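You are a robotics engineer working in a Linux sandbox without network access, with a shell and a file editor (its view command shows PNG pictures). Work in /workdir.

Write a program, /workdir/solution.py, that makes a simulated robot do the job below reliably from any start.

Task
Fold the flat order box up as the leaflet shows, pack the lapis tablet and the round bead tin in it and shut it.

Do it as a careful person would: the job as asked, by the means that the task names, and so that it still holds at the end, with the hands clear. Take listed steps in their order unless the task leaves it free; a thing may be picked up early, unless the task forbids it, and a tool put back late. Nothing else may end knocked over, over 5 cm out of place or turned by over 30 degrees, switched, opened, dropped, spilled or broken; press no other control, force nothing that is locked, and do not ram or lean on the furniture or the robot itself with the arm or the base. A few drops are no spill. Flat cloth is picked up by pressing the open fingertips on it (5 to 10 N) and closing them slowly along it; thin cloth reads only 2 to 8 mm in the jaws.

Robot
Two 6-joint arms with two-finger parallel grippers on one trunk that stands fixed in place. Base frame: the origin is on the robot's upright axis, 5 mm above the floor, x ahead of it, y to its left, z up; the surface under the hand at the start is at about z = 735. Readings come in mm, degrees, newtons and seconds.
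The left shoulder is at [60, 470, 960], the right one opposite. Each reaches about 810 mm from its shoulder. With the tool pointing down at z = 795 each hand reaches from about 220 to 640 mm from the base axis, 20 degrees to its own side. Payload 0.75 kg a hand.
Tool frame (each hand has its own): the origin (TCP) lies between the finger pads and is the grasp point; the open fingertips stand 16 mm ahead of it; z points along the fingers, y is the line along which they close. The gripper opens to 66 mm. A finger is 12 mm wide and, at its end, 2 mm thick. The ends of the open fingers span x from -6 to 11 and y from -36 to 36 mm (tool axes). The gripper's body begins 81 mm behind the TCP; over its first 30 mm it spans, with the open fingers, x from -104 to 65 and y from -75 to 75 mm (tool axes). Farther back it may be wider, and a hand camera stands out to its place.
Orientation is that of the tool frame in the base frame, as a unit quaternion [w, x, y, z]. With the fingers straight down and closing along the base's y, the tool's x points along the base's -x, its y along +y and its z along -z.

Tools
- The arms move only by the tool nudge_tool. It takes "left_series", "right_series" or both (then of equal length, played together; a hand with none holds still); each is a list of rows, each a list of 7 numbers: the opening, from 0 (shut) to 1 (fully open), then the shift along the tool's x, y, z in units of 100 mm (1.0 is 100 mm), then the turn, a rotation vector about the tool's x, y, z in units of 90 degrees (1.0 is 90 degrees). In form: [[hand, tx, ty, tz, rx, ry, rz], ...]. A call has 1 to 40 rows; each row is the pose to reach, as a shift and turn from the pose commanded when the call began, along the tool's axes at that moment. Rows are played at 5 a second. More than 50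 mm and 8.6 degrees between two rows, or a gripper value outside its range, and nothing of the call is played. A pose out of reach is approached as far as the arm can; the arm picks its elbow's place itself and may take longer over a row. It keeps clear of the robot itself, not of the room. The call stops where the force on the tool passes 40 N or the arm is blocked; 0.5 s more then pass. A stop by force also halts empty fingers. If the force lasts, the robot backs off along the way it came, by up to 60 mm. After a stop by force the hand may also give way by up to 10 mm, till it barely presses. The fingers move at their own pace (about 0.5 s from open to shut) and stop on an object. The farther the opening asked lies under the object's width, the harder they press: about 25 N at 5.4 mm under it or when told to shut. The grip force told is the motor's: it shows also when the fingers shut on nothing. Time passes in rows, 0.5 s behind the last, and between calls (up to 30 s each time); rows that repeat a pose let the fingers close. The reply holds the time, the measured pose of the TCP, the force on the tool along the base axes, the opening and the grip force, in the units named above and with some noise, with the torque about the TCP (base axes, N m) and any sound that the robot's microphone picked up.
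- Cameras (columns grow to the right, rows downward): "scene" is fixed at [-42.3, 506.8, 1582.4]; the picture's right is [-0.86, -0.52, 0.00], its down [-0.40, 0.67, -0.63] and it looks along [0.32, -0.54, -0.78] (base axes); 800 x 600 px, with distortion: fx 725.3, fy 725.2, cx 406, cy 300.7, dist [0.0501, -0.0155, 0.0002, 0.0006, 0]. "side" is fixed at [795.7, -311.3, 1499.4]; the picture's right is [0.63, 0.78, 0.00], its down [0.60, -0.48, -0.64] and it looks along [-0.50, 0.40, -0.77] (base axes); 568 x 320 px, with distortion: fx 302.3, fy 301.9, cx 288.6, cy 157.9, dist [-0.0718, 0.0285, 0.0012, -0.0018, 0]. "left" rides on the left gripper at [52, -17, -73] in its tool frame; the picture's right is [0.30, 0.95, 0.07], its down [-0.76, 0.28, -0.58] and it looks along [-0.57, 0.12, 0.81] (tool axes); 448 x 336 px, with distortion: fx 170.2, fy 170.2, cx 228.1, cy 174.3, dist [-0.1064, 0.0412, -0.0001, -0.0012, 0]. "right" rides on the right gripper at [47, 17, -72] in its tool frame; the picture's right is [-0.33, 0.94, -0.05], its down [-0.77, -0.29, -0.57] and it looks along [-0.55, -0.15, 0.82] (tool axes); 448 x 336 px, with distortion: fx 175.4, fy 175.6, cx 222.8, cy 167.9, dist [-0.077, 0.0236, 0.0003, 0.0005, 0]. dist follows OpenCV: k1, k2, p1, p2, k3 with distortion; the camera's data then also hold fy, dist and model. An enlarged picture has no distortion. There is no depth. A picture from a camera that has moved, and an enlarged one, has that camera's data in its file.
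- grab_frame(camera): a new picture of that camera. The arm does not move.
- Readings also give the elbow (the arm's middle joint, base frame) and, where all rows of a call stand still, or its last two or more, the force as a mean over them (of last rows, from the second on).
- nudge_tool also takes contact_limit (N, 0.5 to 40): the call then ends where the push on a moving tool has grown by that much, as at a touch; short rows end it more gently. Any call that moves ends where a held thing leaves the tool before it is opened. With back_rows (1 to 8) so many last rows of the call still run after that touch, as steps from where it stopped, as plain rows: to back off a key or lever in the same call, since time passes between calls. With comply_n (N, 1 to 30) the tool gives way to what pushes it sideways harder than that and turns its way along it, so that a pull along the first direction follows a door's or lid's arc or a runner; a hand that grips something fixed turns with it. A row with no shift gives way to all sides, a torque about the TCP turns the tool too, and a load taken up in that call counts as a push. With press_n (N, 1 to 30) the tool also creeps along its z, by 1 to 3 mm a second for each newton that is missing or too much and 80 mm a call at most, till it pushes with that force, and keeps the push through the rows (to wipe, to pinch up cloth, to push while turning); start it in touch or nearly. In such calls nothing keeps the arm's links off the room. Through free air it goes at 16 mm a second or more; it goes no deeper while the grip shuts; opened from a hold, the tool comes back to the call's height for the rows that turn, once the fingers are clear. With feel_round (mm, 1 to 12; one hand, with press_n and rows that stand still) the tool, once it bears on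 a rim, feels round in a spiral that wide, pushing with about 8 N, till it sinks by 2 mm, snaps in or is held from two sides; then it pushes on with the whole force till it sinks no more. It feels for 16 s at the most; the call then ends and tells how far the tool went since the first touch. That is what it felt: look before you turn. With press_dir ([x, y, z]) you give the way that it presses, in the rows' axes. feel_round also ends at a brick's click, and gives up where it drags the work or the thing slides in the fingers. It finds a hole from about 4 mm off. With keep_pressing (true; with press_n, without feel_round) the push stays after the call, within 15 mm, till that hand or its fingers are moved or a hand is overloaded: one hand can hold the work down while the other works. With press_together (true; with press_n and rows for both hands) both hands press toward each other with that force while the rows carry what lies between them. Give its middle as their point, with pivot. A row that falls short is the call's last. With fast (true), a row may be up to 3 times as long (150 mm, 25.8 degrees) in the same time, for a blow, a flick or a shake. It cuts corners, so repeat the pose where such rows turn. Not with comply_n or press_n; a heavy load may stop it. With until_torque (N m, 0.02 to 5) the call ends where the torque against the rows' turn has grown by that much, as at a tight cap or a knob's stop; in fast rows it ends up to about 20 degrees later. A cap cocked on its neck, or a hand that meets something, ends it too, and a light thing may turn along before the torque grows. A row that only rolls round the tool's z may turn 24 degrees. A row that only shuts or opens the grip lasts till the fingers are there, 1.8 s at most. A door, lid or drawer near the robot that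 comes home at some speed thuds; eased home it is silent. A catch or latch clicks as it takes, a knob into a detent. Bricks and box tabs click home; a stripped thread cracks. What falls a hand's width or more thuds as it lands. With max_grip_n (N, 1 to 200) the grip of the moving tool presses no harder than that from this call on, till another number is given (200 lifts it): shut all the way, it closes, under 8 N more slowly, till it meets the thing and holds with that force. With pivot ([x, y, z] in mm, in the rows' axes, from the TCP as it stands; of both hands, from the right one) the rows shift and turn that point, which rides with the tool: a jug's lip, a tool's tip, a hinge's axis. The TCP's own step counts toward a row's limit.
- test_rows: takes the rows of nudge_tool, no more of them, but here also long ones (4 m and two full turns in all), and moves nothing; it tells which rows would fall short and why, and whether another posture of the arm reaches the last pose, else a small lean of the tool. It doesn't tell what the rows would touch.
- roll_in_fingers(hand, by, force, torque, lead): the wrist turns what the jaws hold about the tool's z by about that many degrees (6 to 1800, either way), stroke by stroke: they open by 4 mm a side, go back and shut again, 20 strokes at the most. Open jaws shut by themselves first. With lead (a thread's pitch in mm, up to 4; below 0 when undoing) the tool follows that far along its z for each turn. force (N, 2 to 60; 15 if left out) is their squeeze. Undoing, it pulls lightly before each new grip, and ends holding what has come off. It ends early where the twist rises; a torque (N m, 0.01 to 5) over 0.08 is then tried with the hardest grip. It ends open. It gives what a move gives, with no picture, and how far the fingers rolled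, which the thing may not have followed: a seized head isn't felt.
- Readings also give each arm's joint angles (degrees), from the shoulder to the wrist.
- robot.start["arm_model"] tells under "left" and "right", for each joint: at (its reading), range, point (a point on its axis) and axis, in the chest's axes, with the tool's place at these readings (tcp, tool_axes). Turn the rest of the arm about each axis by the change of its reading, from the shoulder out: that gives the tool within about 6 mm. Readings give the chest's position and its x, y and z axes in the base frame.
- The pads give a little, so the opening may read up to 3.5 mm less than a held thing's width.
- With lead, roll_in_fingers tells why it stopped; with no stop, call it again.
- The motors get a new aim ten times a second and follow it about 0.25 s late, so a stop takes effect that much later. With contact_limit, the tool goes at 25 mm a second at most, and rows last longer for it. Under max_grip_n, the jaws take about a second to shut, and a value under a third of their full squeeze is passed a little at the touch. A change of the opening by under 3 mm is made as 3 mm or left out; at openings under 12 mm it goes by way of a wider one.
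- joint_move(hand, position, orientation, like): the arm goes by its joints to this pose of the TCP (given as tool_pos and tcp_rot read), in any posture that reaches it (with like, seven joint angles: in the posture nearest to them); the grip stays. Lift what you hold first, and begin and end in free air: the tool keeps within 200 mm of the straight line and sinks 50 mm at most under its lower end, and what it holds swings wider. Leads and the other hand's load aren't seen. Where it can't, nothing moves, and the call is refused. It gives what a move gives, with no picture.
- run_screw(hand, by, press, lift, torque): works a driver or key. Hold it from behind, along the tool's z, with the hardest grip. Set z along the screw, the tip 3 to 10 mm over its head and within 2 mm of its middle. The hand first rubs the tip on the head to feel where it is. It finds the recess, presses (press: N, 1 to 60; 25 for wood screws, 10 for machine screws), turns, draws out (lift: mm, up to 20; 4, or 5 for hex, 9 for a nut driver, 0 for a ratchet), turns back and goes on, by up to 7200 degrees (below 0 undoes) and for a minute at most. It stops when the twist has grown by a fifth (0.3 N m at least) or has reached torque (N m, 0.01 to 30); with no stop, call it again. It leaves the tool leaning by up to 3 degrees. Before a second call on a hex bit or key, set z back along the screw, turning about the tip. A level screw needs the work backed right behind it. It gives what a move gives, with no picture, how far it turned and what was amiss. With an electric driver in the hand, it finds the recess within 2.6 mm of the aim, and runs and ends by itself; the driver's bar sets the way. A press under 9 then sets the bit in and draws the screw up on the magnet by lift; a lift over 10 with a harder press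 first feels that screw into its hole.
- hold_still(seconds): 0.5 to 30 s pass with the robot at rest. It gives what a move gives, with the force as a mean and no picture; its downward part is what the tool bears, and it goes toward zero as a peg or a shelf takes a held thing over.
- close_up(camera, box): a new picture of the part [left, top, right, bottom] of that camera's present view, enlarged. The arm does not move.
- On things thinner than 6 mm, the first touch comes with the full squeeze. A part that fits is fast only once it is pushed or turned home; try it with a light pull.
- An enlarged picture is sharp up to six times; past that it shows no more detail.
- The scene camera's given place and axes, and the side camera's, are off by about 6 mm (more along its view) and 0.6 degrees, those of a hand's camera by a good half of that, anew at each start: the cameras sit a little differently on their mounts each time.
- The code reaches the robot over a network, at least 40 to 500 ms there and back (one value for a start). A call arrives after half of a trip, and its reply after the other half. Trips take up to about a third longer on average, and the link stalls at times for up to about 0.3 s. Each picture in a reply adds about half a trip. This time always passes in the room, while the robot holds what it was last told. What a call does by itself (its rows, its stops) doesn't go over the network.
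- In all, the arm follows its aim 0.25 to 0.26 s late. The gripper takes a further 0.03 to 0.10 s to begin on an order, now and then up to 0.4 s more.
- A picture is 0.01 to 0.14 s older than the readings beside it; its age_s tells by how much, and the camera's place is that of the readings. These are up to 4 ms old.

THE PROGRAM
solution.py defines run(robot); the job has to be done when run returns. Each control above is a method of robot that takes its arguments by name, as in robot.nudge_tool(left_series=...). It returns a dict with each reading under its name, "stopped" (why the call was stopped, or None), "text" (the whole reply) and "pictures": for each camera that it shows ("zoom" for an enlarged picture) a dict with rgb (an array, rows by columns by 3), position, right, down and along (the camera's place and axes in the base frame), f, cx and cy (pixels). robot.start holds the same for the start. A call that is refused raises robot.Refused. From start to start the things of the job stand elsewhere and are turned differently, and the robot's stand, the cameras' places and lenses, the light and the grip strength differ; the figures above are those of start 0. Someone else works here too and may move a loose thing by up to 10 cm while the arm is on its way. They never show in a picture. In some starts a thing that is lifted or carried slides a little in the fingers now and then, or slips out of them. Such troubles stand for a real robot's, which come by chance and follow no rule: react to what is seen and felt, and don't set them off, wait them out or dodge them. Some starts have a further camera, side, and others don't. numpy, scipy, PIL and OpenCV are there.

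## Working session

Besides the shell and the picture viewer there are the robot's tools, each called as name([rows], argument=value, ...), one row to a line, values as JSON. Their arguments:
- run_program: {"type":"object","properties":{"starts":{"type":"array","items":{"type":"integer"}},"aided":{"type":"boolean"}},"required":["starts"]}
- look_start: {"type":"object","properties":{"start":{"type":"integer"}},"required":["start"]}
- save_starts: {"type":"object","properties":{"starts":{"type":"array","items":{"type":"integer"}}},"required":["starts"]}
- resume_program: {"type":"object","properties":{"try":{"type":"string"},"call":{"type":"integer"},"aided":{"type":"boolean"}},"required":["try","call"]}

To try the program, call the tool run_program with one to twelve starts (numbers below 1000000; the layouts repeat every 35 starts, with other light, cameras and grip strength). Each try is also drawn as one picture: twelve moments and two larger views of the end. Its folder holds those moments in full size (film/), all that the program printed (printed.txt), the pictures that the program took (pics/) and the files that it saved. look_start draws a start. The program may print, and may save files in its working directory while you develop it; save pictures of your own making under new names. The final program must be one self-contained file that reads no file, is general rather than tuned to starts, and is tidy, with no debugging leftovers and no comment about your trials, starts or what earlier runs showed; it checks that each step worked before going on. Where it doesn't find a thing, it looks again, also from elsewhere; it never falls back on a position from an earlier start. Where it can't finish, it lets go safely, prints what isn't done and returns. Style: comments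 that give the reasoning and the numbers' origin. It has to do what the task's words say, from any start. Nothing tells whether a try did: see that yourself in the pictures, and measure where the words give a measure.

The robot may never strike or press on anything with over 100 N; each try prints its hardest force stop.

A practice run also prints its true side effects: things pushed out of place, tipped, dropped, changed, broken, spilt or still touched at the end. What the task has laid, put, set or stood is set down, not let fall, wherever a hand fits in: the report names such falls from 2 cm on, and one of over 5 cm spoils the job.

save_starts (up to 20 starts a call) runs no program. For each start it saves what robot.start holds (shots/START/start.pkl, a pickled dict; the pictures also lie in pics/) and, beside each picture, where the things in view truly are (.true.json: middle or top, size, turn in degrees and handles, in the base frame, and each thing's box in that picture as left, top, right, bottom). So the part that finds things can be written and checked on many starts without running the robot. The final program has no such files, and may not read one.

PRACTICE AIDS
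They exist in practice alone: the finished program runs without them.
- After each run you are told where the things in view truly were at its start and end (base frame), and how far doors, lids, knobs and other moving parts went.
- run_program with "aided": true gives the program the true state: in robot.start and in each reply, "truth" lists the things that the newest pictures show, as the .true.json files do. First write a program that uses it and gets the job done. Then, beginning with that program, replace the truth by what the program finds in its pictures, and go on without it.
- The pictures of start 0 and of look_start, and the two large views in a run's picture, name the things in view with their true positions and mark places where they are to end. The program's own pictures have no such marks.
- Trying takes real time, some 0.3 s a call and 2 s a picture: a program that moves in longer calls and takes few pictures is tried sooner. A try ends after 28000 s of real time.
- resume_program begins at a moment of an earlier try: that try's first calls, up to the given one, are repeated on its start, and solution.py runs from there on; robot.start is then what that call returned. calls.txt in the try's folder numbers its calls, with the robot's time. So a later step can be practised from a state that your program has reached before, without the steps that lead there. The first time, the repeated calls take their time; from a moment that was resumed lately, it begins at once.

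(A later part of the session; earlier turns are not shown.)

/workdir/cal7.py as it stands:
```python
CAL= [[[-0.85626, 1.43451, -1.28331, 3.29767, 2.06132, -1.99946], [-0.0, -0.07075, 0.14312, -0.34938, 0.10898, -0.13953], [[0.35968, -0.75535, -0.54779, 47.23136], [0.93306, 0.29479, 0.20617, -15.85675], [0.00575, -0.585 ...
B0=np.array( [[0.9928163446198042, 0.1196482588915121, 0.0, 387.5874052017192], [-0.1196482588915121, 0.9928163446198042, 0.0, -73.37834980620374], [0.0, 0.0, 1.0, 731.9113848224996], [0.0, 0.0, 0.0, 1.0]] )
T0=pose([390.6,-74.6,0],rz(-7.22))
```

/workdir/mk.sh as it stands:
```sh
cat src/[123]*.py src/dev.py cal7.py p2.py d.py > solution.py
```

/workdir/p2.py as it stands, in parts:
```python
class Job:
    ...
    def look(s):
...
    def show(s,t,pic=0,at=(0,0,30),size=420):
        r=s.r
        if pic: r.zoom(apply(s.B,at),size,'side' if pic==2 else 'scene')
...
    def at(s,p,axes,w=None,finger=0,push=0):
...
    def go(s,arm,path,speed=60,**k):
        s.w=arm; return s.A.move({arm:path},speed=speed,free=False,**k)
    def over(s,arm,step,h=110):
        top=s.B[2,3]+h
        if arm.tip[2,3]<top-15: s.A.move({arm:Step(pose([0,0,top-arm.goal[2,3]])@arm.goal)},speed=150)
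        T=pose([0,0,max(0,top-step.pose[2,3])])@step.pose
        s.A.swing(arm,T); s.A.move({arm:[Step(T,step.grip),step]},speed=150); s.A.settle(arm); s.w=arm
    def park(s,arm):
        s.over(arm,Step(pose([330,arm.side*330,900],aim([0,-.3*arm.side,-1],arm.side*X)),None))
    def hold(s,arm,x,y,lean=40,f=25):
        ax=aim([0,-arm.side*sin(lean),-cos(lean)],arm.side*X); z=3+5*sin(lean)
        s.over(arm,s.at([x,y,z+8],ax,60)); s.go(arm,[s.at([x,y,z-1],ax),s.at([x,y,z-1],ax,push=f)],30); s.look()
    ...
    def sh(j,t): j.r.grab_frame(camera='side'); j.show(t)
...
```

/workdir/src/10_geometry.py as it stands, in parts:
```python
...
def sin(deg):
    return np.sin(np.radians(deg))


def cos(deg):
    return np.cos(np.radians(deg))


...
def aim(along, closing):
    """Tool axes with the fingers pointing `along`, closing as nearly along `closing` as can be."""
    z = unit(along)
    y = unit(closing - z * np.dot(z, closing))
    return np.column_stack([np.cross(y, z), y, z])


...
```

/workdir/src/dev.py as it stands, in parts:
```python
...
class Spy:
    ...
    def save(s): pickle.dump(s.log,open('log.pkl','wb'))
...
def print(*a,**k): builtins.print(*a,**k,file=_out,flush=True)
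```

```bash
cd /workdir && cat p2.py d.py fake.py
```

```text
class Job:
    def __init__(s,robot):
        s.r=r=Spy(robot); s.A=Arms(r); s.L,s.R=L,R=s.A.both
        r.cams=cams_of(r.grab_frame(camera='scene')); r.cams.update(cams_of(r.grab_frame(camera='side')))
        global CAL,B0,T0
        if r.start['time_s']==0 and type(robot).__name__!='Fake':
            CAL,B0,T0=s.calibrate(); open('cal.py','w').write(f"CAL={[[x.tolist() for x in c] for c in CAL]}\nB0=np.array({B0.tolist()})\nT0=np.array({T0.tolist()})\n"); print('calibrated at',r.n)
        for a,c in zip(s.A.both,CAL): a.offset,a.flex,a.mount=map(np.array,c)
        L.goal,R.goal=L.tip,R.tip; s.look(); s.w=R
    def look(s):
        if not hasattr(s,'B') or type(s.r.r).__name__!='Fake': s.B=B0@inv(T0)@s.r.frame(0)
    def show(s,t,pic=0,at=(0,0,30),size=420):
        r=s.r
        if pic: r.zoom(apply(s.B,at),size,'side' if pic==2 else 'scene')
        B=B0@inv(T0)@r.frame(0); o=s.L if s.w is s.R else s.R
        print(r.n,t,between(s.B,B)[[0,1,5]],r.state().split(' ',4)[-1],'| tip',(inv(B)@s.w.tip)[:3,3],(inv(B)@o.tip)[:3,3],'w',s.w.width,'F',s.w.force.round(),o.force.round())
    def at(s,p,axes,w=None,finger=0,push=0):
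        return Step(s.B@pose(p,axes)@pose([0,-finger*(w or 0)/2,0]),w,-push*Z if np.isscalar(push) else s.B[:3,:3]@np.array(push,float))
    def go(s,arm,path,speed=60,**k):
        s.w=arm; return s.A.move({arm:path},speed=speed,free=False,**k)
    def over(s,arm,step,h=110):
        top=s.B[2,3]+h
        if arm.tip[2,3]<top-15: s.A.move({arm:Step(pose([0,0,top-arm.goal[2,3]])@arm.goal)},speed=150)
        T=pose([0,0,max(0,top-step.pose[2,3])])@step.pose
        s.A.swing(arm,T); s.A.move({arm:[Step(T,step.grip),step]},speed=150); s.A.settle(arm); s.w=arm
    def park(s,arm):
        s.over(arm,Step(pose([330,arm.side*330,900],aim([0,-.3*arm.side,-1],arm.side*X)),None))
    def hold(s,arm,x,y,lean=40,f=25):
        ax=aim([0,-arm.side*sin(lean),-cos(lean)],arm.side*X); z=3+5*sin(lean)
        s.over(arm,s.at([x,y,z+8],ax,60)); s.go(arm,[s.at([x,y,z-1],ax),s.at([x,y,z-1],ax,push=f)],30); s.look()
    def drag(s,arm,G):
        ax=aim(-Z,arm.side*X); p=[0,-60,2]
        s.over(arm,s.at([0,-60,10],ax,66)); s.go(arm,[s.at(p,ax),s.at(p,ax,push=20)],30); s.show('pressed')
        s.B=G; s.go(arm,s.at(p,ax,push=20),40); s.show('dragged'); s.go(arm,s.at([0,-60,20],ax),40); s.show('up'); s.look()
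    def sh(j,t): j.r.grab_frame(camera='side'); j.show(t)
    def crack(j):
        L,R=j.L,j.R; K={R:1,L:-1}; sh=j.sh
        def f(arm,x,z,tilt,push=0,down=0,dy=-4,y=-30,w=66,lean=36):
            k=K[arm]; return j.at([k*x,y-k*dy,z+4.85*sin(lean)],ry(-k*tilt)@aim([0,k*sin(lean),-cos(lean)],-k*X),w,-1,[-k*push,0,-down])
        def both(*ps,speed=30,**k): j.A.move({a:[f(a,*p) for p in ps] for a in(L,R)},speed=speed,free=False,**k)
        for a in(L,R): j.over(a,f(a,134,10,-5))
        both((134,4,-5),(134,-1,-5,0,3),speed=20); j.show('land')
        j.go(R,[f(R,123,-1,-5,3,3)],20); j.look(); j.show('touch')
        both((129,-1,-5,10,3),(129,0,-5,32,1),speed=30); sh('squeeze')
        for g in(((8,0,0),(13,5,1),(16,8,3)),((22,8,7),(28,8,11))):
            both(*[(81.5+(47.8**2-z*z)**.5,z,t,31,d) for z,t,d in g],speed=30); sh(str(g[-1]))
        both((125,20,0,0,0),(136,10,-5),speed=40); sh('off'); j.look()
    def side(j,arm,k,hold=12):
        e=arm.side; lean=27 if k>0 else 10; ax=ry(k*15)@aim([0,-e*sin(lean),-cos(lean)],e*X)
        def f(x,z,push=0,w=66): return j.at([k*x,e*(25 if k>0 else 60),z+4.85*sin(lean)],ax,w,k*e,[-k*push,0,0])
        def arc(a,d,push):
            if a<70: return f(81.5+47.8*cos(a)+1.5*sin(a)-d*sin(20),1.5+47.8*sin(a)-1.5*cos(a)-d*cos(20),push,66-a/3)
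            return f(81.5+(47.8-d)*cos(a)+1.5*sin(a),1.5+(47.8-d)*sin(a)-1.5*cos(a),push,66-a/3)
        j.over(arm,f(135,8)); j.go(arm,[f(134,1),f(128,1),f(128,1,8)],20); j.sh('preload')
        j.go(arm,[arc(20,8,8),arc(35,11,7)],30); j.sh('35')
        j.go(arm,[arc(a,12,7) for a in(50,70,90,105,120,133)],60); j.sh('133')
        if hold<0:
            j.go(arm,[arc(a,10,0) for a in(110,85,60)],80); j.sh('back'); j.go(arm,[arc(a,12,7) for a in(70,90,105,120,133)],60)
        j.A.call('hold_still',seconds=abs(hold)); j.show('held')
        j.go(arm,[arc(a,10,0) for a in(110,85,65)]+[f(105,70,0,50)],80); j.sh('side done'); j.look()
    def calibrate(s):
        r,A=s.r,s.A; L,R=A.both; C=Calibration(A.both,r.start); cands=[]
        for n,p in r.start['pictures'].items():
            for sc,b in find_box(View(p),738):
                if sc>.25:
                    v=View(p); k,_=fit_camera(v,lambda reach:box_outline(v,b,reach)); cands.append((k,b))
        C.lies.append(max(cands,key=lambda c:c[0])[1].frame)
        def axes(arm,lean,tilt,yaw): return rz(yaw*arm.side)@ry(tilt)@aim([0,-arm.side*sin(lean),-cos(lean)],arm.side*X)
        def sight(arm,T,coarse):
            try: A.swing(arm,T)
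            except r.Refused as e: print('refused',e,arm.solve(T)); return
            pic=r.grab_frame(camera=arm.name)['pictures'][arm.name]
            if coarse==1:
                v=View(pic,arm); v.pose=C.mounts[arm is R]; k,cov=fit_camera(v,lambda reach:finger_outline(v,reach),(14,8,4,2),(3,.35))
                if k>25: C.add(v,None,cov)
            v=View(pic,arm); b=Box(C.lies[-1]); k,cov=fit_camera(v,lambda reach:box_outline(v,b,reach),(24,16,8,4,2))
            if k>80: C.add(v,b.frame,cov); C.solve() if coarse else 0
        for arm in A.both: A.move({arm:Step(pose([0,0,max(0,1000-arm.tip[2,3])])@arm.tip,66)})
        for p,a in(((380,330,980),(10,0,0)),((330,200,1000),(0,15,60)),((330,350,900),(30,-15,20))):
            for arm in A.both: sight(arm,pose(np.array(p)*[1,arm.side,1],axes(arm,*a)),1)
        B=C.lies[-1]
        for arm in A.both:
            e=arm.side
            for p,a in(((-80,110,60),(10,0,0)),((90,110,60),(25,0,0)),((0,30,80),(40,0,0)),((-60,100,100),(25,30,0)),((60,100,90),(20,-35,0))):
                T=B@pose(np.array(p)*[1,e,1],axes(arm,*a))
                if arm.slack(arm.solve(T))>3: sight(arm,T,0)
            A.swing(arm,pose([330,e*350,900],axes(arm,20,0,0)))
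        B=C.solve(); r.grab_frame(camera='side'); print('cal',abs(C.misses).max(1))
        return [(a.offset,a.flex,a.mount) for a in A.both],B,r.frame(0)
    def ear(s,arm,k,top):
        e=arm.side; ax=aim([0,-e*.4,-1],e*X)
        def fin(x,y,w,z=31): return s.at([k*(81.5-x),e*(73.3+y),z],ax,w,-k*e)
        s.over(arm,fin(-18,40,0))
        path=[fin(40*sin(a)-2,40*cos(a)+3,40*sin(a)+10) for a in range(0,151,15)]
        s.go(arm,path); s.show('swept')
        s.go(arm,fin(top-1.5,-36,top),30,rest=2); s.show('pinched')
        s.go(arm,[fin(20,-36,32),fin(20,-36,32,70)]); s.show('ear done'); s.look()
    def front(s):
        L=s.L; ax=aim([0,-sin(15),-cos(15)],Y)
        def arc(a,r,z=0): return s.at([0,76.5+1.5+r*cos(a),.5+z+r*sin(a)],ax,0)
        s.over(L,arc(0,106,8)); s.go(L,[arc(0,106),arc(0,94)],20); s.r.close_up(camera='left',box=[170,100,290,190]); s.show('edge',1)
        for a in(5,10,20,35,50): s.go(L,arc(a,95),30); s.show('a%d'%a)
        s.go(L,arc(50,115)); s.show('let go',1)
def run(robot):
    j=Job(robot)
    try: steps(j,j.L,j.R)
    finally: j.r.save()
def steps(j,L,R):
    j.crack(); j.park(R); j.hold(L,0,-5,38,35); j.show('hold'); j.side(R,1,-12); j.side(R,-1); j.show('',1)
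# dry run: a robot that just follows its commands
import sys,pickle,numpy as np,runpy
from scipy.spatial.transform import Rotation as Rot
from scipy.spatial import cKDTree
class Fake:
    class Refused(Exception): pass
    def __init__(s,n):
        import json,glob
        s.start=pickle.load(open(f'shots/{n}/start.pkl','rb')); s.start['truth']=[t for f in glob.glob(f'shots/{n}/pics/*true.json') for t in json.load(open(f))['things']]
        s.r=dict(s.start,text=''); s.G=None
    def setp(s,h,T):
        s.r[h+'_tool_pos']=T[:3,3]; s.r[h+'_tcp_rot']=np.roll(Rot.from_matrix(T[:3,:3]).as_quat(),1)
        a=s.arms[h]; q=a.solve(T@s.G['TIP'],a.q)
        if abs(q[4])<7: print('near singular',h,q.round())
        a.q=q; j=np.insert(q,2,0); j[[0,4,6]]*=-a.side; s.r[h+'_joint angles']=j
    def getp(s,h): return s.G['pose'](s.r[h+'_tool_pos'],Rot.from_quat(np.roll(s.r[h+'_tcp_rot'],-1)).as_matrix())
    def joint_move(s,hand,position,orientation,like):
        a=s.arms[hand]; a.q=np.delete(like,2); a.q[[0,3,5]]*=-a.side
        s.setp(hand,s.G['pose'](position,Rot.from_quat(np.roll(orientation,-1)).as_matrix())); return s.r
    def nudge_tool(s,**k):
        T={h:s.getp(h) for h in('left','right')}; m=99
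        for i in range(max(len(k.get(h+'_series',[])) for h in T)):
            for h in T:
                if h+'_series' in k: row=k[h+'_series'][i]; s.setp(h,T[h]@s.G['small'](np.array(row[1:])*np.repeat([100,90],3))); s.r[h+'_grip_width']=row[0]*66
            if i%3==0 or i==len(k.get('left_series',k.get('right_series')))-1:
                P=[s.G['apply'](s.getp(h)@s.G['TIP'],np.vstack(s.G['hand_parts'](s.r[h+'_grip_width'],s.arms[h].side))) for h in T]
                d,ix=cKDTree(P[0]).query(P[1],distance_upper_bound=20)
                if d.min()<m: m=d.min(); wh=[s.G['apply'](np.linalg.inv(s.getp(h)@s.G['TIP']),p).round() for h,p in zip(T,(P[0][ix[d.argmin()]],P[1][d.argmin()]))]
                for h,p in zip(T,P):
                    if ((p[:,0]<174)&(p[:,2]<842)).any(): print('deck',h)
                    if p[:,2].min()<722: print('table',h,p[:,2].min())
        if m<15: print('hands',round(m),wh)
        return s.r
    def __getattr__(s,n): return lambda **k:s.r
if __name__=='__main__':
    G=runpy.run_path('solution.py'); f=Fake(int(sys.argv[1])); f.G=G; G['SAG'][:]=0; G['PLAY'][:]=0; G['PLAY_PER_NM'][:]=0; f.arms={h:G['Arm'](h,f.start) for h in('left','right')}; print=G['print']; G['run'](f)
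```

View /workdir/start0/pics/000_scene.png

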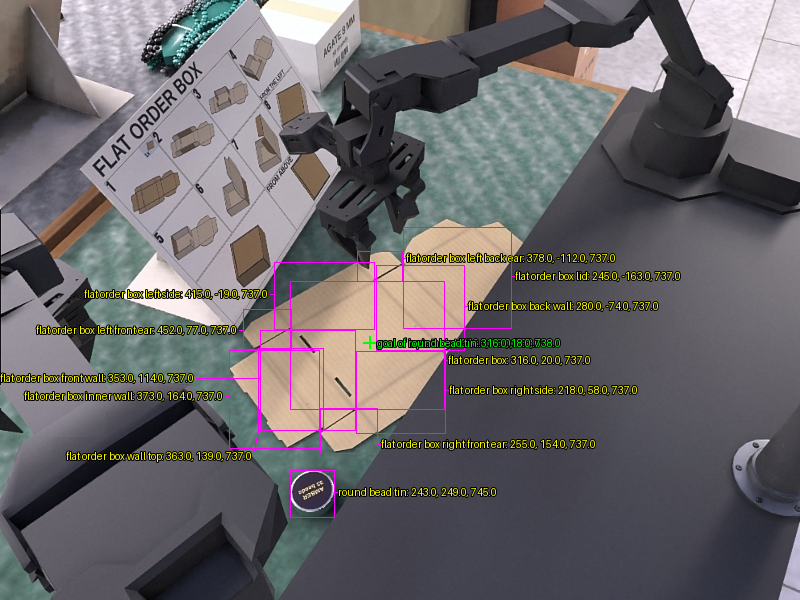

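```bash
cd /workdir && ls runs | tail -5; ls runs/033_start16 runs/033_start16/film; tail -22 runs/033_start16/out.txt; python3 -c "
import json
d=json.load(open('shots/16/pics/000_scene.true.json'))
print(d.keys())
for t in d['things'][:20]: print(t)
" | cut -c1-420
```

```text
031_start7
032_start7
033_start16
033_start4
033_start42
runs/033_start16:
cal.py
calls.txt
film
film.png
log.pkl
out.txt
pics
printed.txt
solution.py

runs/033_start16/film:
00_0s.png
01_7s.png
02_17s.png
03_29s.png
04_42s.png
05_54s.png
06_68s.png
07_79s.png
08_91s.png
09_109s.png
10_123s.png
11_141s.png
cal [0.4 1.1 0.2 1.3 0.5 1.6 0.3 1.7 0.4 4.1 0.3 2.1 2.3 1.1 2.7 5.7 0.6 2.1 0.8 1.1 0.8]
calibrated at 37
45 land [ 0.6 -0.9  0.1] t0  | tip [101.9 -23.8   5.8] [-102.8  -32.9    3.9] w 65.9 F [-1. -0.  4.] [-5.  7.  8.]
46 touch [-0. -0. -0.] t0  | tip [ 96.6 -25.4   5.8] [-100.7  -33.2    4. ] w 65.9 F [12.  2. -4.] [-6.  8.  9.]
48 squeeze [ 0.5 -0.3  0.3] t1 Rs2 | tip [ 95.6 -25.5  11.4] [-96.1 -31.8   5.3] w 66.1 F [26. -7. -3.] [-26.  13.  -2.]
50 (16, 8, 3) [12.5 -4.9 -3.6] t0 Rs18 Ls13 | tip [ 94.9 -27.6  10.4] [-94.7 -29.4  12.6] w 66.1 F [25. -9. -3.] [-23.  14.   2.]
52 (28, 8, 11) [12.5 -7.5 -5.8] t0 Rs27 Ls23 | tip [ 92.3 -28.   17.6] [-91.7 -28.3  18.3] w 66.1 F [25. -9. -1.] [-20.   9.   2.]
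54 off [ 0.4 -1.7 -0.5] t0 Rs10 Ls8 | tip [101.7 -24.2  15.1] [-104.   -33.5   12.8] w 65.9 F [-8. -3.  2.] [ 5. -7. -4.]
65 hold [ 0. -0. -0.] t0 Rs10 Ls8 | tip [ 0.4 -5.8  6.3] [   3.9 -298.2  151.5] w 59.5 F [ 11. -12.  20.] [ 1. -0.  2.]
69 preload [-0.3  0.  -0.1] t0 Rs10 Ls7 | tip [ 97.  -22.4  14.2] [ 0.7 -5.6  6.2] w 65.9 F [11.  3. -1.] [ 7. -8. 21.]
71 35 [-1.9 -0.3 -0.7] t0 Rs10 Ls30 | tip [ 96.3 -22.8  30.6] [ 0.9 -5.6  6.3] w 55.4 F [16.  4. -3.] [ 5. -6. 22.]
73 133 [-2.3 -0.1 -0.7] t0 Rs10 Ls121 | tip [ 53.1 -22.1  39.4] [ 1.1 -5.6  6.2] w 21.8 F [10.  1.  8.] [ 7. -5. 20.]
75 back [-2.3 -0.1 -0.7] t0 Rs10 Ls62 | tip [ 82.  -25.5  38.5] [ 0.9 -5.6  6.2] w 45.9 F [-8. -4.  2.] [ 4. -6. 21.]
77 held [-2.6 -0.1 -0.9] t0 Rs10 Ls121 | tip [ 53.4 -21.3  38.1] [ 1.2 -5.7  6.1] w 22.4 F [10.  0. 10.] [ 4. -4. 23.]
79 side done [-2.6 -0.1 -0.9] t0 Rs10 Ls72 | tip [ 81.6 -23.6  78.9] [ 1.1 -5.7  6.2] w 48.3 F [-1. -0. -3.] [ 6. -6. 24.]
88 preload [ 0.  0. -0.] t0 Rs10 Ls72 | tip [-94.8 -61.8   8.4] [ 0.9 -5.4  6.1] w 65.9 F [-4.  4. -0.] [ 6. -7. 21.]
90 35 [1.3 1.3 0.7] t0 Rs30 Ls71 | tip [-95.1 -61.6  21.8] [ 0.6 -5.4  6.2] w 54.9 F [-6.  2. -6.] [ 6. -7. 18.]
92 133 [2.5 2.3 1.4] t0 Rs122 Ls71 | tip [-53.  -60.7  36.9] [ 0.1 -5.6  6.1] w 22.7 F [-14.  -8.  13.] [ 8. -7. 17.]
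93 held [2.9 3.3 1.7] t0 Rs122 Ls71 | tip [-52.4 -60.7  36.2] [ 0.3 -5.6  6. ] w 22.2 F [-10.  -4.  11.] [ 6. -6. 21.]
95 side done [2.9 3.3 1.7] t0 Rs72 Ls71 | tip [-86.2 -61.2  77.6] [ 0.2 -5.7  6.1] w 48.3 F [ 0. -2. -4.] [ 5. -4. 24.]
96  [ 0. -0.  0.] t0 Rs72 Ls71 | tip [-86.2 -61.2  77.6] [ 0.2 -5.7  6.1] w 48.3 F [ 0. -2. -4.] [ 5. -4. 24.]
dict_keys(['time_s', 'things'])
{'name': 'flat order box', 'centre': [427.0, -49.0, 750.0], 'size': [163.0, 153.0, 3.0], 'yaw': 161.0, 'tilt': 0, 'foot_top_z': [749.0, 752.0], 'box': [303, 285, 417, 382]}
{'name': 'lapis tablet', 'centre': [497.0, 169.0, 757.0], 'size': [82.0, 52.0, 17.0], 'yaw': -121.0, 'tilt': 0, 'foot_top_z': [749.0, 765.0], 'box': [325, 193, 360, 237]}
{'name': 'flat order box inside', 'top': [426.0, -51.0, 752.0], 'size': [136.0, 116.0], 'yaw': 161.0}
{'name': 'round bead tin', 'centre': [468.0, 249.0, 758.0], 'size': [57.0, 57.0, 19.0], 'yaw': -21.0, 'tilt': 0, 'foot_top_z': [749.0, 768.0], 'box': [293, 172, 326, 204]}
{'name': 'flat order box right front ear', 'centre': [361.0, 82.0, 750.0], 'handles': [[373.0, 103.0, 750.0]], 'moves': 'turns', 'axis': [0.94, -0.33, 0.0], 'pivot': [351.0, 55.0, 750.0], 'now': -0.0, 'shut_open': [90.0, 0.0], 'box': [274, 267, 302, 299]}
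{'name': 'flat order box inner wall', 'centre': [478.0, 97.0, 750.0], 'handles': [[483.0, 112.0, 750.0]], 'moves': 'turns', 'axis': [0.94, -0.33, 0.0], 'pivot': [470.0, 75.0, 750.0], 'now': -0.0, 'shut_open': [90.0, 0.0], 'box': [304, 235, 398, 267]}
{'name': 'flat order box wall top', 'centre': [469.0, 72.0, 750.0], 'moves': 'turns', 'axis': [0.94, -0.33, 0.0], 'pivot': [468.0, 68.0, 750.0], 'now': -0.0, 'shut_open': [90.0, 0.0], 'box': [304, 258, 399, 271]}
{'name': 'flat order box front wall', 'centre': [460.0, 46.0, 750.0], 'moves': 'turns', 'axis': [0.94, -0.33, 0.0], 'pivot': [452.0, 23.0, 750.0], 'now': -0.0, 'shut_open': [90.0, 0.0], 'box': [302, 260, 404, 295]}
{'name': 'flat order box right back ear', 'centre': [294.0, -109.0, 750.0], 'handles': [[291.0, -129.0, 750.0]], 'moves': 'turns', 'axis': [-0.94, 0.33, 0.0], 'pivot': [302.0, -83.0, 750.0], 'now': 0.0, 'shut_open': [90.0, 0.0], 'box': [276, 380, 308, 419]}
{'name': 'flat order box right side', 'centre': [327.0, -14.0, 750.0], 'moves': 'turns', 'axis': [0.33, 0.94, 0.0], 'pivot': [350.0, -22.0, 750.0], 'now': -0.0, 'shut_open': [90.0, 0.0], 'box': [273, 297, 308, 385]}
{'name': 'flat order box back wall', 'centre': [393.0, -144.0, 750.0], 'moves': 'turns', 'axis': [-0.94, 0.33, 0.0], 'pivot': [401.0, -121.0, 750.0], 'now': -0.0, 'shut_open': [90.0, 0.0], 'box': [308, 370, 421, 414]}
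{'name': 'flat order box right lid wing', 'centre': [270.0, -206.0, 750.0], 'handles': [[254.0, -211.0, 750.0]], 'moves': 'turns', 'axis': [0.33, 0.94, 0.0], 'pivot': [289.0, -209.0, 750.0], 'now': 0.0, 'shut_open': [90.0, 0.0], 'box': [286, 416, 318, 509]}
{'name': 'flat order box lid', 'centre': [361.0, -234.0, 750.0], 'moves': 'turns', 'axis': [-0.94, 0.33, 0.0], 'pivot': [385.0, -167.0, 750.0], 'now': -0.0, 'shut_open': [90.0, 0.0], 'box': [312, 400, 434, 514]}
{'name': 'flat order box left front ear', 'centre': [560.0, 12.0, 750.0], 'handles': [[558.0, 37.0, 750.0]], 'moves': 'turns', 'axis': [0.94, -0.33, 0.0], 'pivot': [551.0, -15.0, 750.0], 'now': -0.0, 'shut_open': [90.0, 0.0], 'box': [402, 255, 432, 287]}
{'name': 'flat order box left back ear', 'centre': [493.0, -179.0, 750.0], 'handles': [[477.0, -195.0, 750.0]], 'moves': 'turns', 'axis': [-0.94, 0.33, 0.0], 'pivot': [502.0, -153.0, 750.0], 'now': 0.0, 'shut_open': [90.0, 0.0], 'box': [419, 364, 451, 402]}
{'name': 'flat order box left side', 'centre': [526.0, -84.0, 750.0], 'moves': 'turns', 'axis': [-0.33, -0.94, 0.0], 'pivot': [503.0, -76.0, 750.0], 'now': -0.0, 'shut_open': [90.0, 0.0], 'box': [404, 283, 448, 368]}
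```

```bash
cd /workdir && cp cal7.py cal_start7.py && cp runs/033_start16/cal.py cal7.py && cat > d.py <<'E'
def ear(j,arm,k,top,lean=20):
    e=arm.side; ax=aim([0,-e*sin(lean),-cos(lean)],e*X)
    def fin(x,y,w,z=33): return j.at([k*(88-x),e*(73.3+y),z],ax,w,-k*e)
    j.over(arm,fin(-22,40,5))
    j.go(arm,[fin(38*sin(a)-2,38*cos(a)+3,38*sin(a)+22) for a in range(0,151,15)]); j.sh('swept')
    j.go(arm,fin(top+2,-36,top),30,rest=2); j.sh('pinched')
    j.go(arm,[fin(25,-36,45),fin(25,-36,45,80)]); j.sh('ear done'); j.look()
def front(j,L):
    def f(y,z,lean,w,finger,push=(0,0)): return j.at([0,y,z],aim([0,-sin(lean),-cos(lean)],Y),w,finger,[0,-push[0],-push[1]])
    def arc(a,r,push=0): return f(76.5+r*cos(a),1.5+r*sin(a),45,60,1,(push*cos(a),push*sin(a)))
    j.over(L,f(184,10,45,60,1)); j.go(L,[f(184,4,45,60,1),f(184,0,45,60,1,(0,3))],20); j.sh('land')
    j.go(L,[f(176,0,45,60,1,(3,3)),f(177,1,45,60,1,(12,1))],20); j.sh('push')
    j.go(L,[arc(6,100,12),arc(12,100,12)],20); j.sh('lift'); j.go(L,[arc(18,99,11)],20); j.sh('lift')
    j.go(L,[arc(12,102),arc(8,110),f(186,0,45,60,1,(0,2))],30); j.sh('down')
    j.go(L,[f(175,1,45,60,1,(0,1)),arc(3,85)],30); j.sh('under')
    j.go(L,[arc(20,60),arc(50,42),arc(75,38),arc(95,38,0)],60); j.sh('up'); j.show('',1)
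    j.go(L,[arc(60,40),arc(35,60),arc(35,125),f(165,45,45,0,-1)],100); j.sh('out')
    def roll(b,r=33):
        y,z=np.array([76.5,49.6])+6.8*np.array([-sin(b/2),cos(b/2)])+r*np.array([-sin(b),cos(b)])+1.5*np.array([cos(b),sin(b)])
        lean=np.interp(b,[0,90,135,170],[45,25,10,0])
        F=np.interp(b,[0,90,180],[6,10,0])
        return f(y,z,lean,max(0,(78.5-y)/cos(lean)),-1,(max(0,F*cos(b)),F*sin(b)))
    j.go(L,[f(76.5+75*cos(a),1.5+75*sin(a),45,0,-1) for a in(45,60,75)]+[roll(0,30),roll(20),roll(45)],60); j.sh('45'); j.show('',1)
    j.go(L,[roll(68),roll(90)],50); j.sh('90'); j.show('',1)
    j.go(L,[roll(112),roll(135)],40); j.sh('135'); j.show('',1)
    j.go(L,[roll(150),roll(165),roll(180)],40); j.sh('180')
    j.go(L,[roll(180)._replace(grip=0)],40,rest=3); j.sh('pinch')
    j.go(L,[roll(180)._replace(grip=40)],40,rest=3); j.sh('open'); j.show('',1)
def steps(j,L,R):
    ear(j,R,-1,10,12); ear(j,R,1,10); j.show('',1); j.park(R); j.park(L); j.hold(R,0,5,30,35); j.sh('hold')
    ear(j,L,-1,16,12); ear(j,L,1,16); j.park(L); front(j,L)
E
cat >> p2.py <<'E'
def run(robot):
    import traceback
    j=Job(robot)
    try: steps(j,j.L,j.R)
    except Exception: print(traceback.format_exc()[-500:])
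    finally: j.r.save()
E
bash mk.sh; python3 fake.py 16; cut -c1-70 out.txt | grep -v '| tip' -A1
```

```text
hands 2 [array([ -37.,   69., -104.]), array([ -90.,   28., -112.])]
33 swept [0. 0. 0.] t0  | tip [-91.6  43.4  33. ] [-0.1  5.1  4.5] w 4
hands 2 [array([-37.,  62., -99.]), array([ -83.,   21., -112.])]
35 pinched [0. 0. 0.] t0  | tip [-78.1  37.3  33. ] [-0.1  5.1  4.5] w
hands 2 [array([-37.,  62., -99.]), array([ -83.,   28., -112.])]
37 ear done [0. 0. 0.] t0  | tip [-85.6  37.2  80. ] [-0.1  5.1  4.5] 
hands 14 [array([-22.,  69., -88.]), array([-114.,   28., -150.])]
^^^^
  File "solution.py", line 858, in ear
    j.over(arm,fin(-22,40,5))
    ~~~~~~^^^^^^^^^^^^^^^^^^^
  File "solution.py", line 766, in over
    s.A.swing(arm,T); s.A.move({arm:[Step(T,step.grip),step]},speed=15
                      ~~~~~~~~^^^^^^^^^^^^^^^^^^^^^^^^^^^^^^^^^^^^^^^^
  File "solution.py", line 307, in move
    raise Trouble(f"the {arm.name} arm cannot reach {q.round()}")
<run_path>.Trouble: the left arm cannot reach [-35.  69.  12. -22.  92
```

```bash
cd /workdir && python3 -c "
import json,glob,numpy as np
for n in range(20):
    T={t['name']:t for f in glob.glob(f'shots/{n}/pics/*true.json') for t in json.load(open(f))['things']}
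    s=''
    for k in('lapis tablet','round bead tin'):
        if k not in T: s+=' -'; continue
        c=np.array(T[k]['centre']); cams=[f.split('_')[-1][:2] for f in glob.glob(f'shots/{n}/pics/*true.json') if any(t['name']==k for t in json.load(open(f))['things'])]
        s+=f\" {c[:2].astype(int)} yaw{T[k]['yaw']:.0f} L{np.hypot(c[0]-60,c[1]-470):.0f} R{np.hypot(c[0]-60,c[1]+470):.0f} {len(cams)}\"
    print(n,s, [k for k in T if 'box' not in k and k not in('lapis tablet','round bead tin')])
"; cat top3.py
```

```text
0  [358 354] yaw100 L320 R876 4 [243 249] yaw59 L287 R742 4 []
1  [558 -57] yaw-32 L725 R647 4 [342 140] yaw107 L434 R672 4 []
2  [308 241] yaw-86 L338 R753 4 [436 270] yaw-162 L426 R830 4 []
3  [392 131] yaw170 L474 R687 4 [287  61] yaw57 L468 R577 4 []
4  [419 185] yaw24 L458 R747 4 [334 125] yaw-5 L441 R655 4 []
5  [438  49] yaw157 L566 R642 4 [345 101] yaw118 L466 R638 4 []
6  [369  16] yaw127 L549 R576 4 [537  65] yaw-159 L626 R717 4 []
7  [486 283] yaw86 L465 R865 4 [370 200] yaw9 L411 R738 4 []
8  [366  41] yaw-147 L527 R596 4 [520  28] yaw175 L638 R678 4 []
9  [358 269] yaw155 L359 R797 4 [311 345] yaw99 L280 R853 4 []
10  [511 225] yaw-22 L513 R829 4 [343 163] yaw-117 L418 R693 4 []
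11  [602  97] yaw-120 L658 R784 4 [467 156] yaw-127 L514 R747 4 []
12  [346 226] yaw130 L376 R752 4 [454 250] yaw27 L451 R821 4 []
13  [371 180] yaw76 L425 R721 4 [245 172] yaw-162 L351 R668 4 []
14  [364 221] yaw82 L393 R755 4 [405 351] yaw166 L365 R891 4 []
15  [541  58] yaw-51 L633 R714 4 [304  21] yaw86 L511 R548 4 []
16  [497 169] yaw-121 L531 R774 4 [468 249] yaw-21 L464 R827 4 []
17  [599  21] yaw-34 L702 R729 4 [411  29] yaw-127 L564 R610 4 []
18  [412  87] yaw-65 L520 R659 4 [412 251] yaw123 L415 R802 4 []
19  [496  13] yaw144 L632 R651 4 [283  75] yaw-143 L454 R589 4 []
import pickle,glob,sys
from geo import truth,frame
exec(''.join(open(f).read() for f in sorted(glob.glob('src/[123]*.py'))))
ims=[]
G=np.stack(np.meshgrid(np.arange(560,-640,-3.),np.arange(840,120,-3.)),-1)[...,::-1]
def px(p): return (int((560-p[1])/3),int((840-p[0])/3))
for s in range(20):
    st=pickle.load(open(f'shots/{s}/start.pkl','rb')); T=truth(s); z=T['B']['centre'][2]-1.5
    a,b=[np.moveaxis(from_above(View(st['pictures'][c]),z,G),0,-1) for c in('scene','side')]
    im=np.where((a.max(2)<85)[...,None]&(b.max(2)>a.max(2))[...,None],b,a).clip(0,255).astype(np.uint8)[:,:,::-1].copy()
    for n in PANELS: cv2.polylines(im,[np.array([px(p+[392,55]) for p in PANELS[n].outline])],1,(0,0,255),1)
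    cv2.putText(im,str(s),(3,15),0,.5,(0,255,255),2); ims.append(im)
cv2.imwrite('tmp/m.jpg',np.vstack([np.hstack(ims[i:i+4]) for i in range(0,20,4)]))
```

```bash
cd /workdir && python3 top3.py
```

```text
(no output)
```

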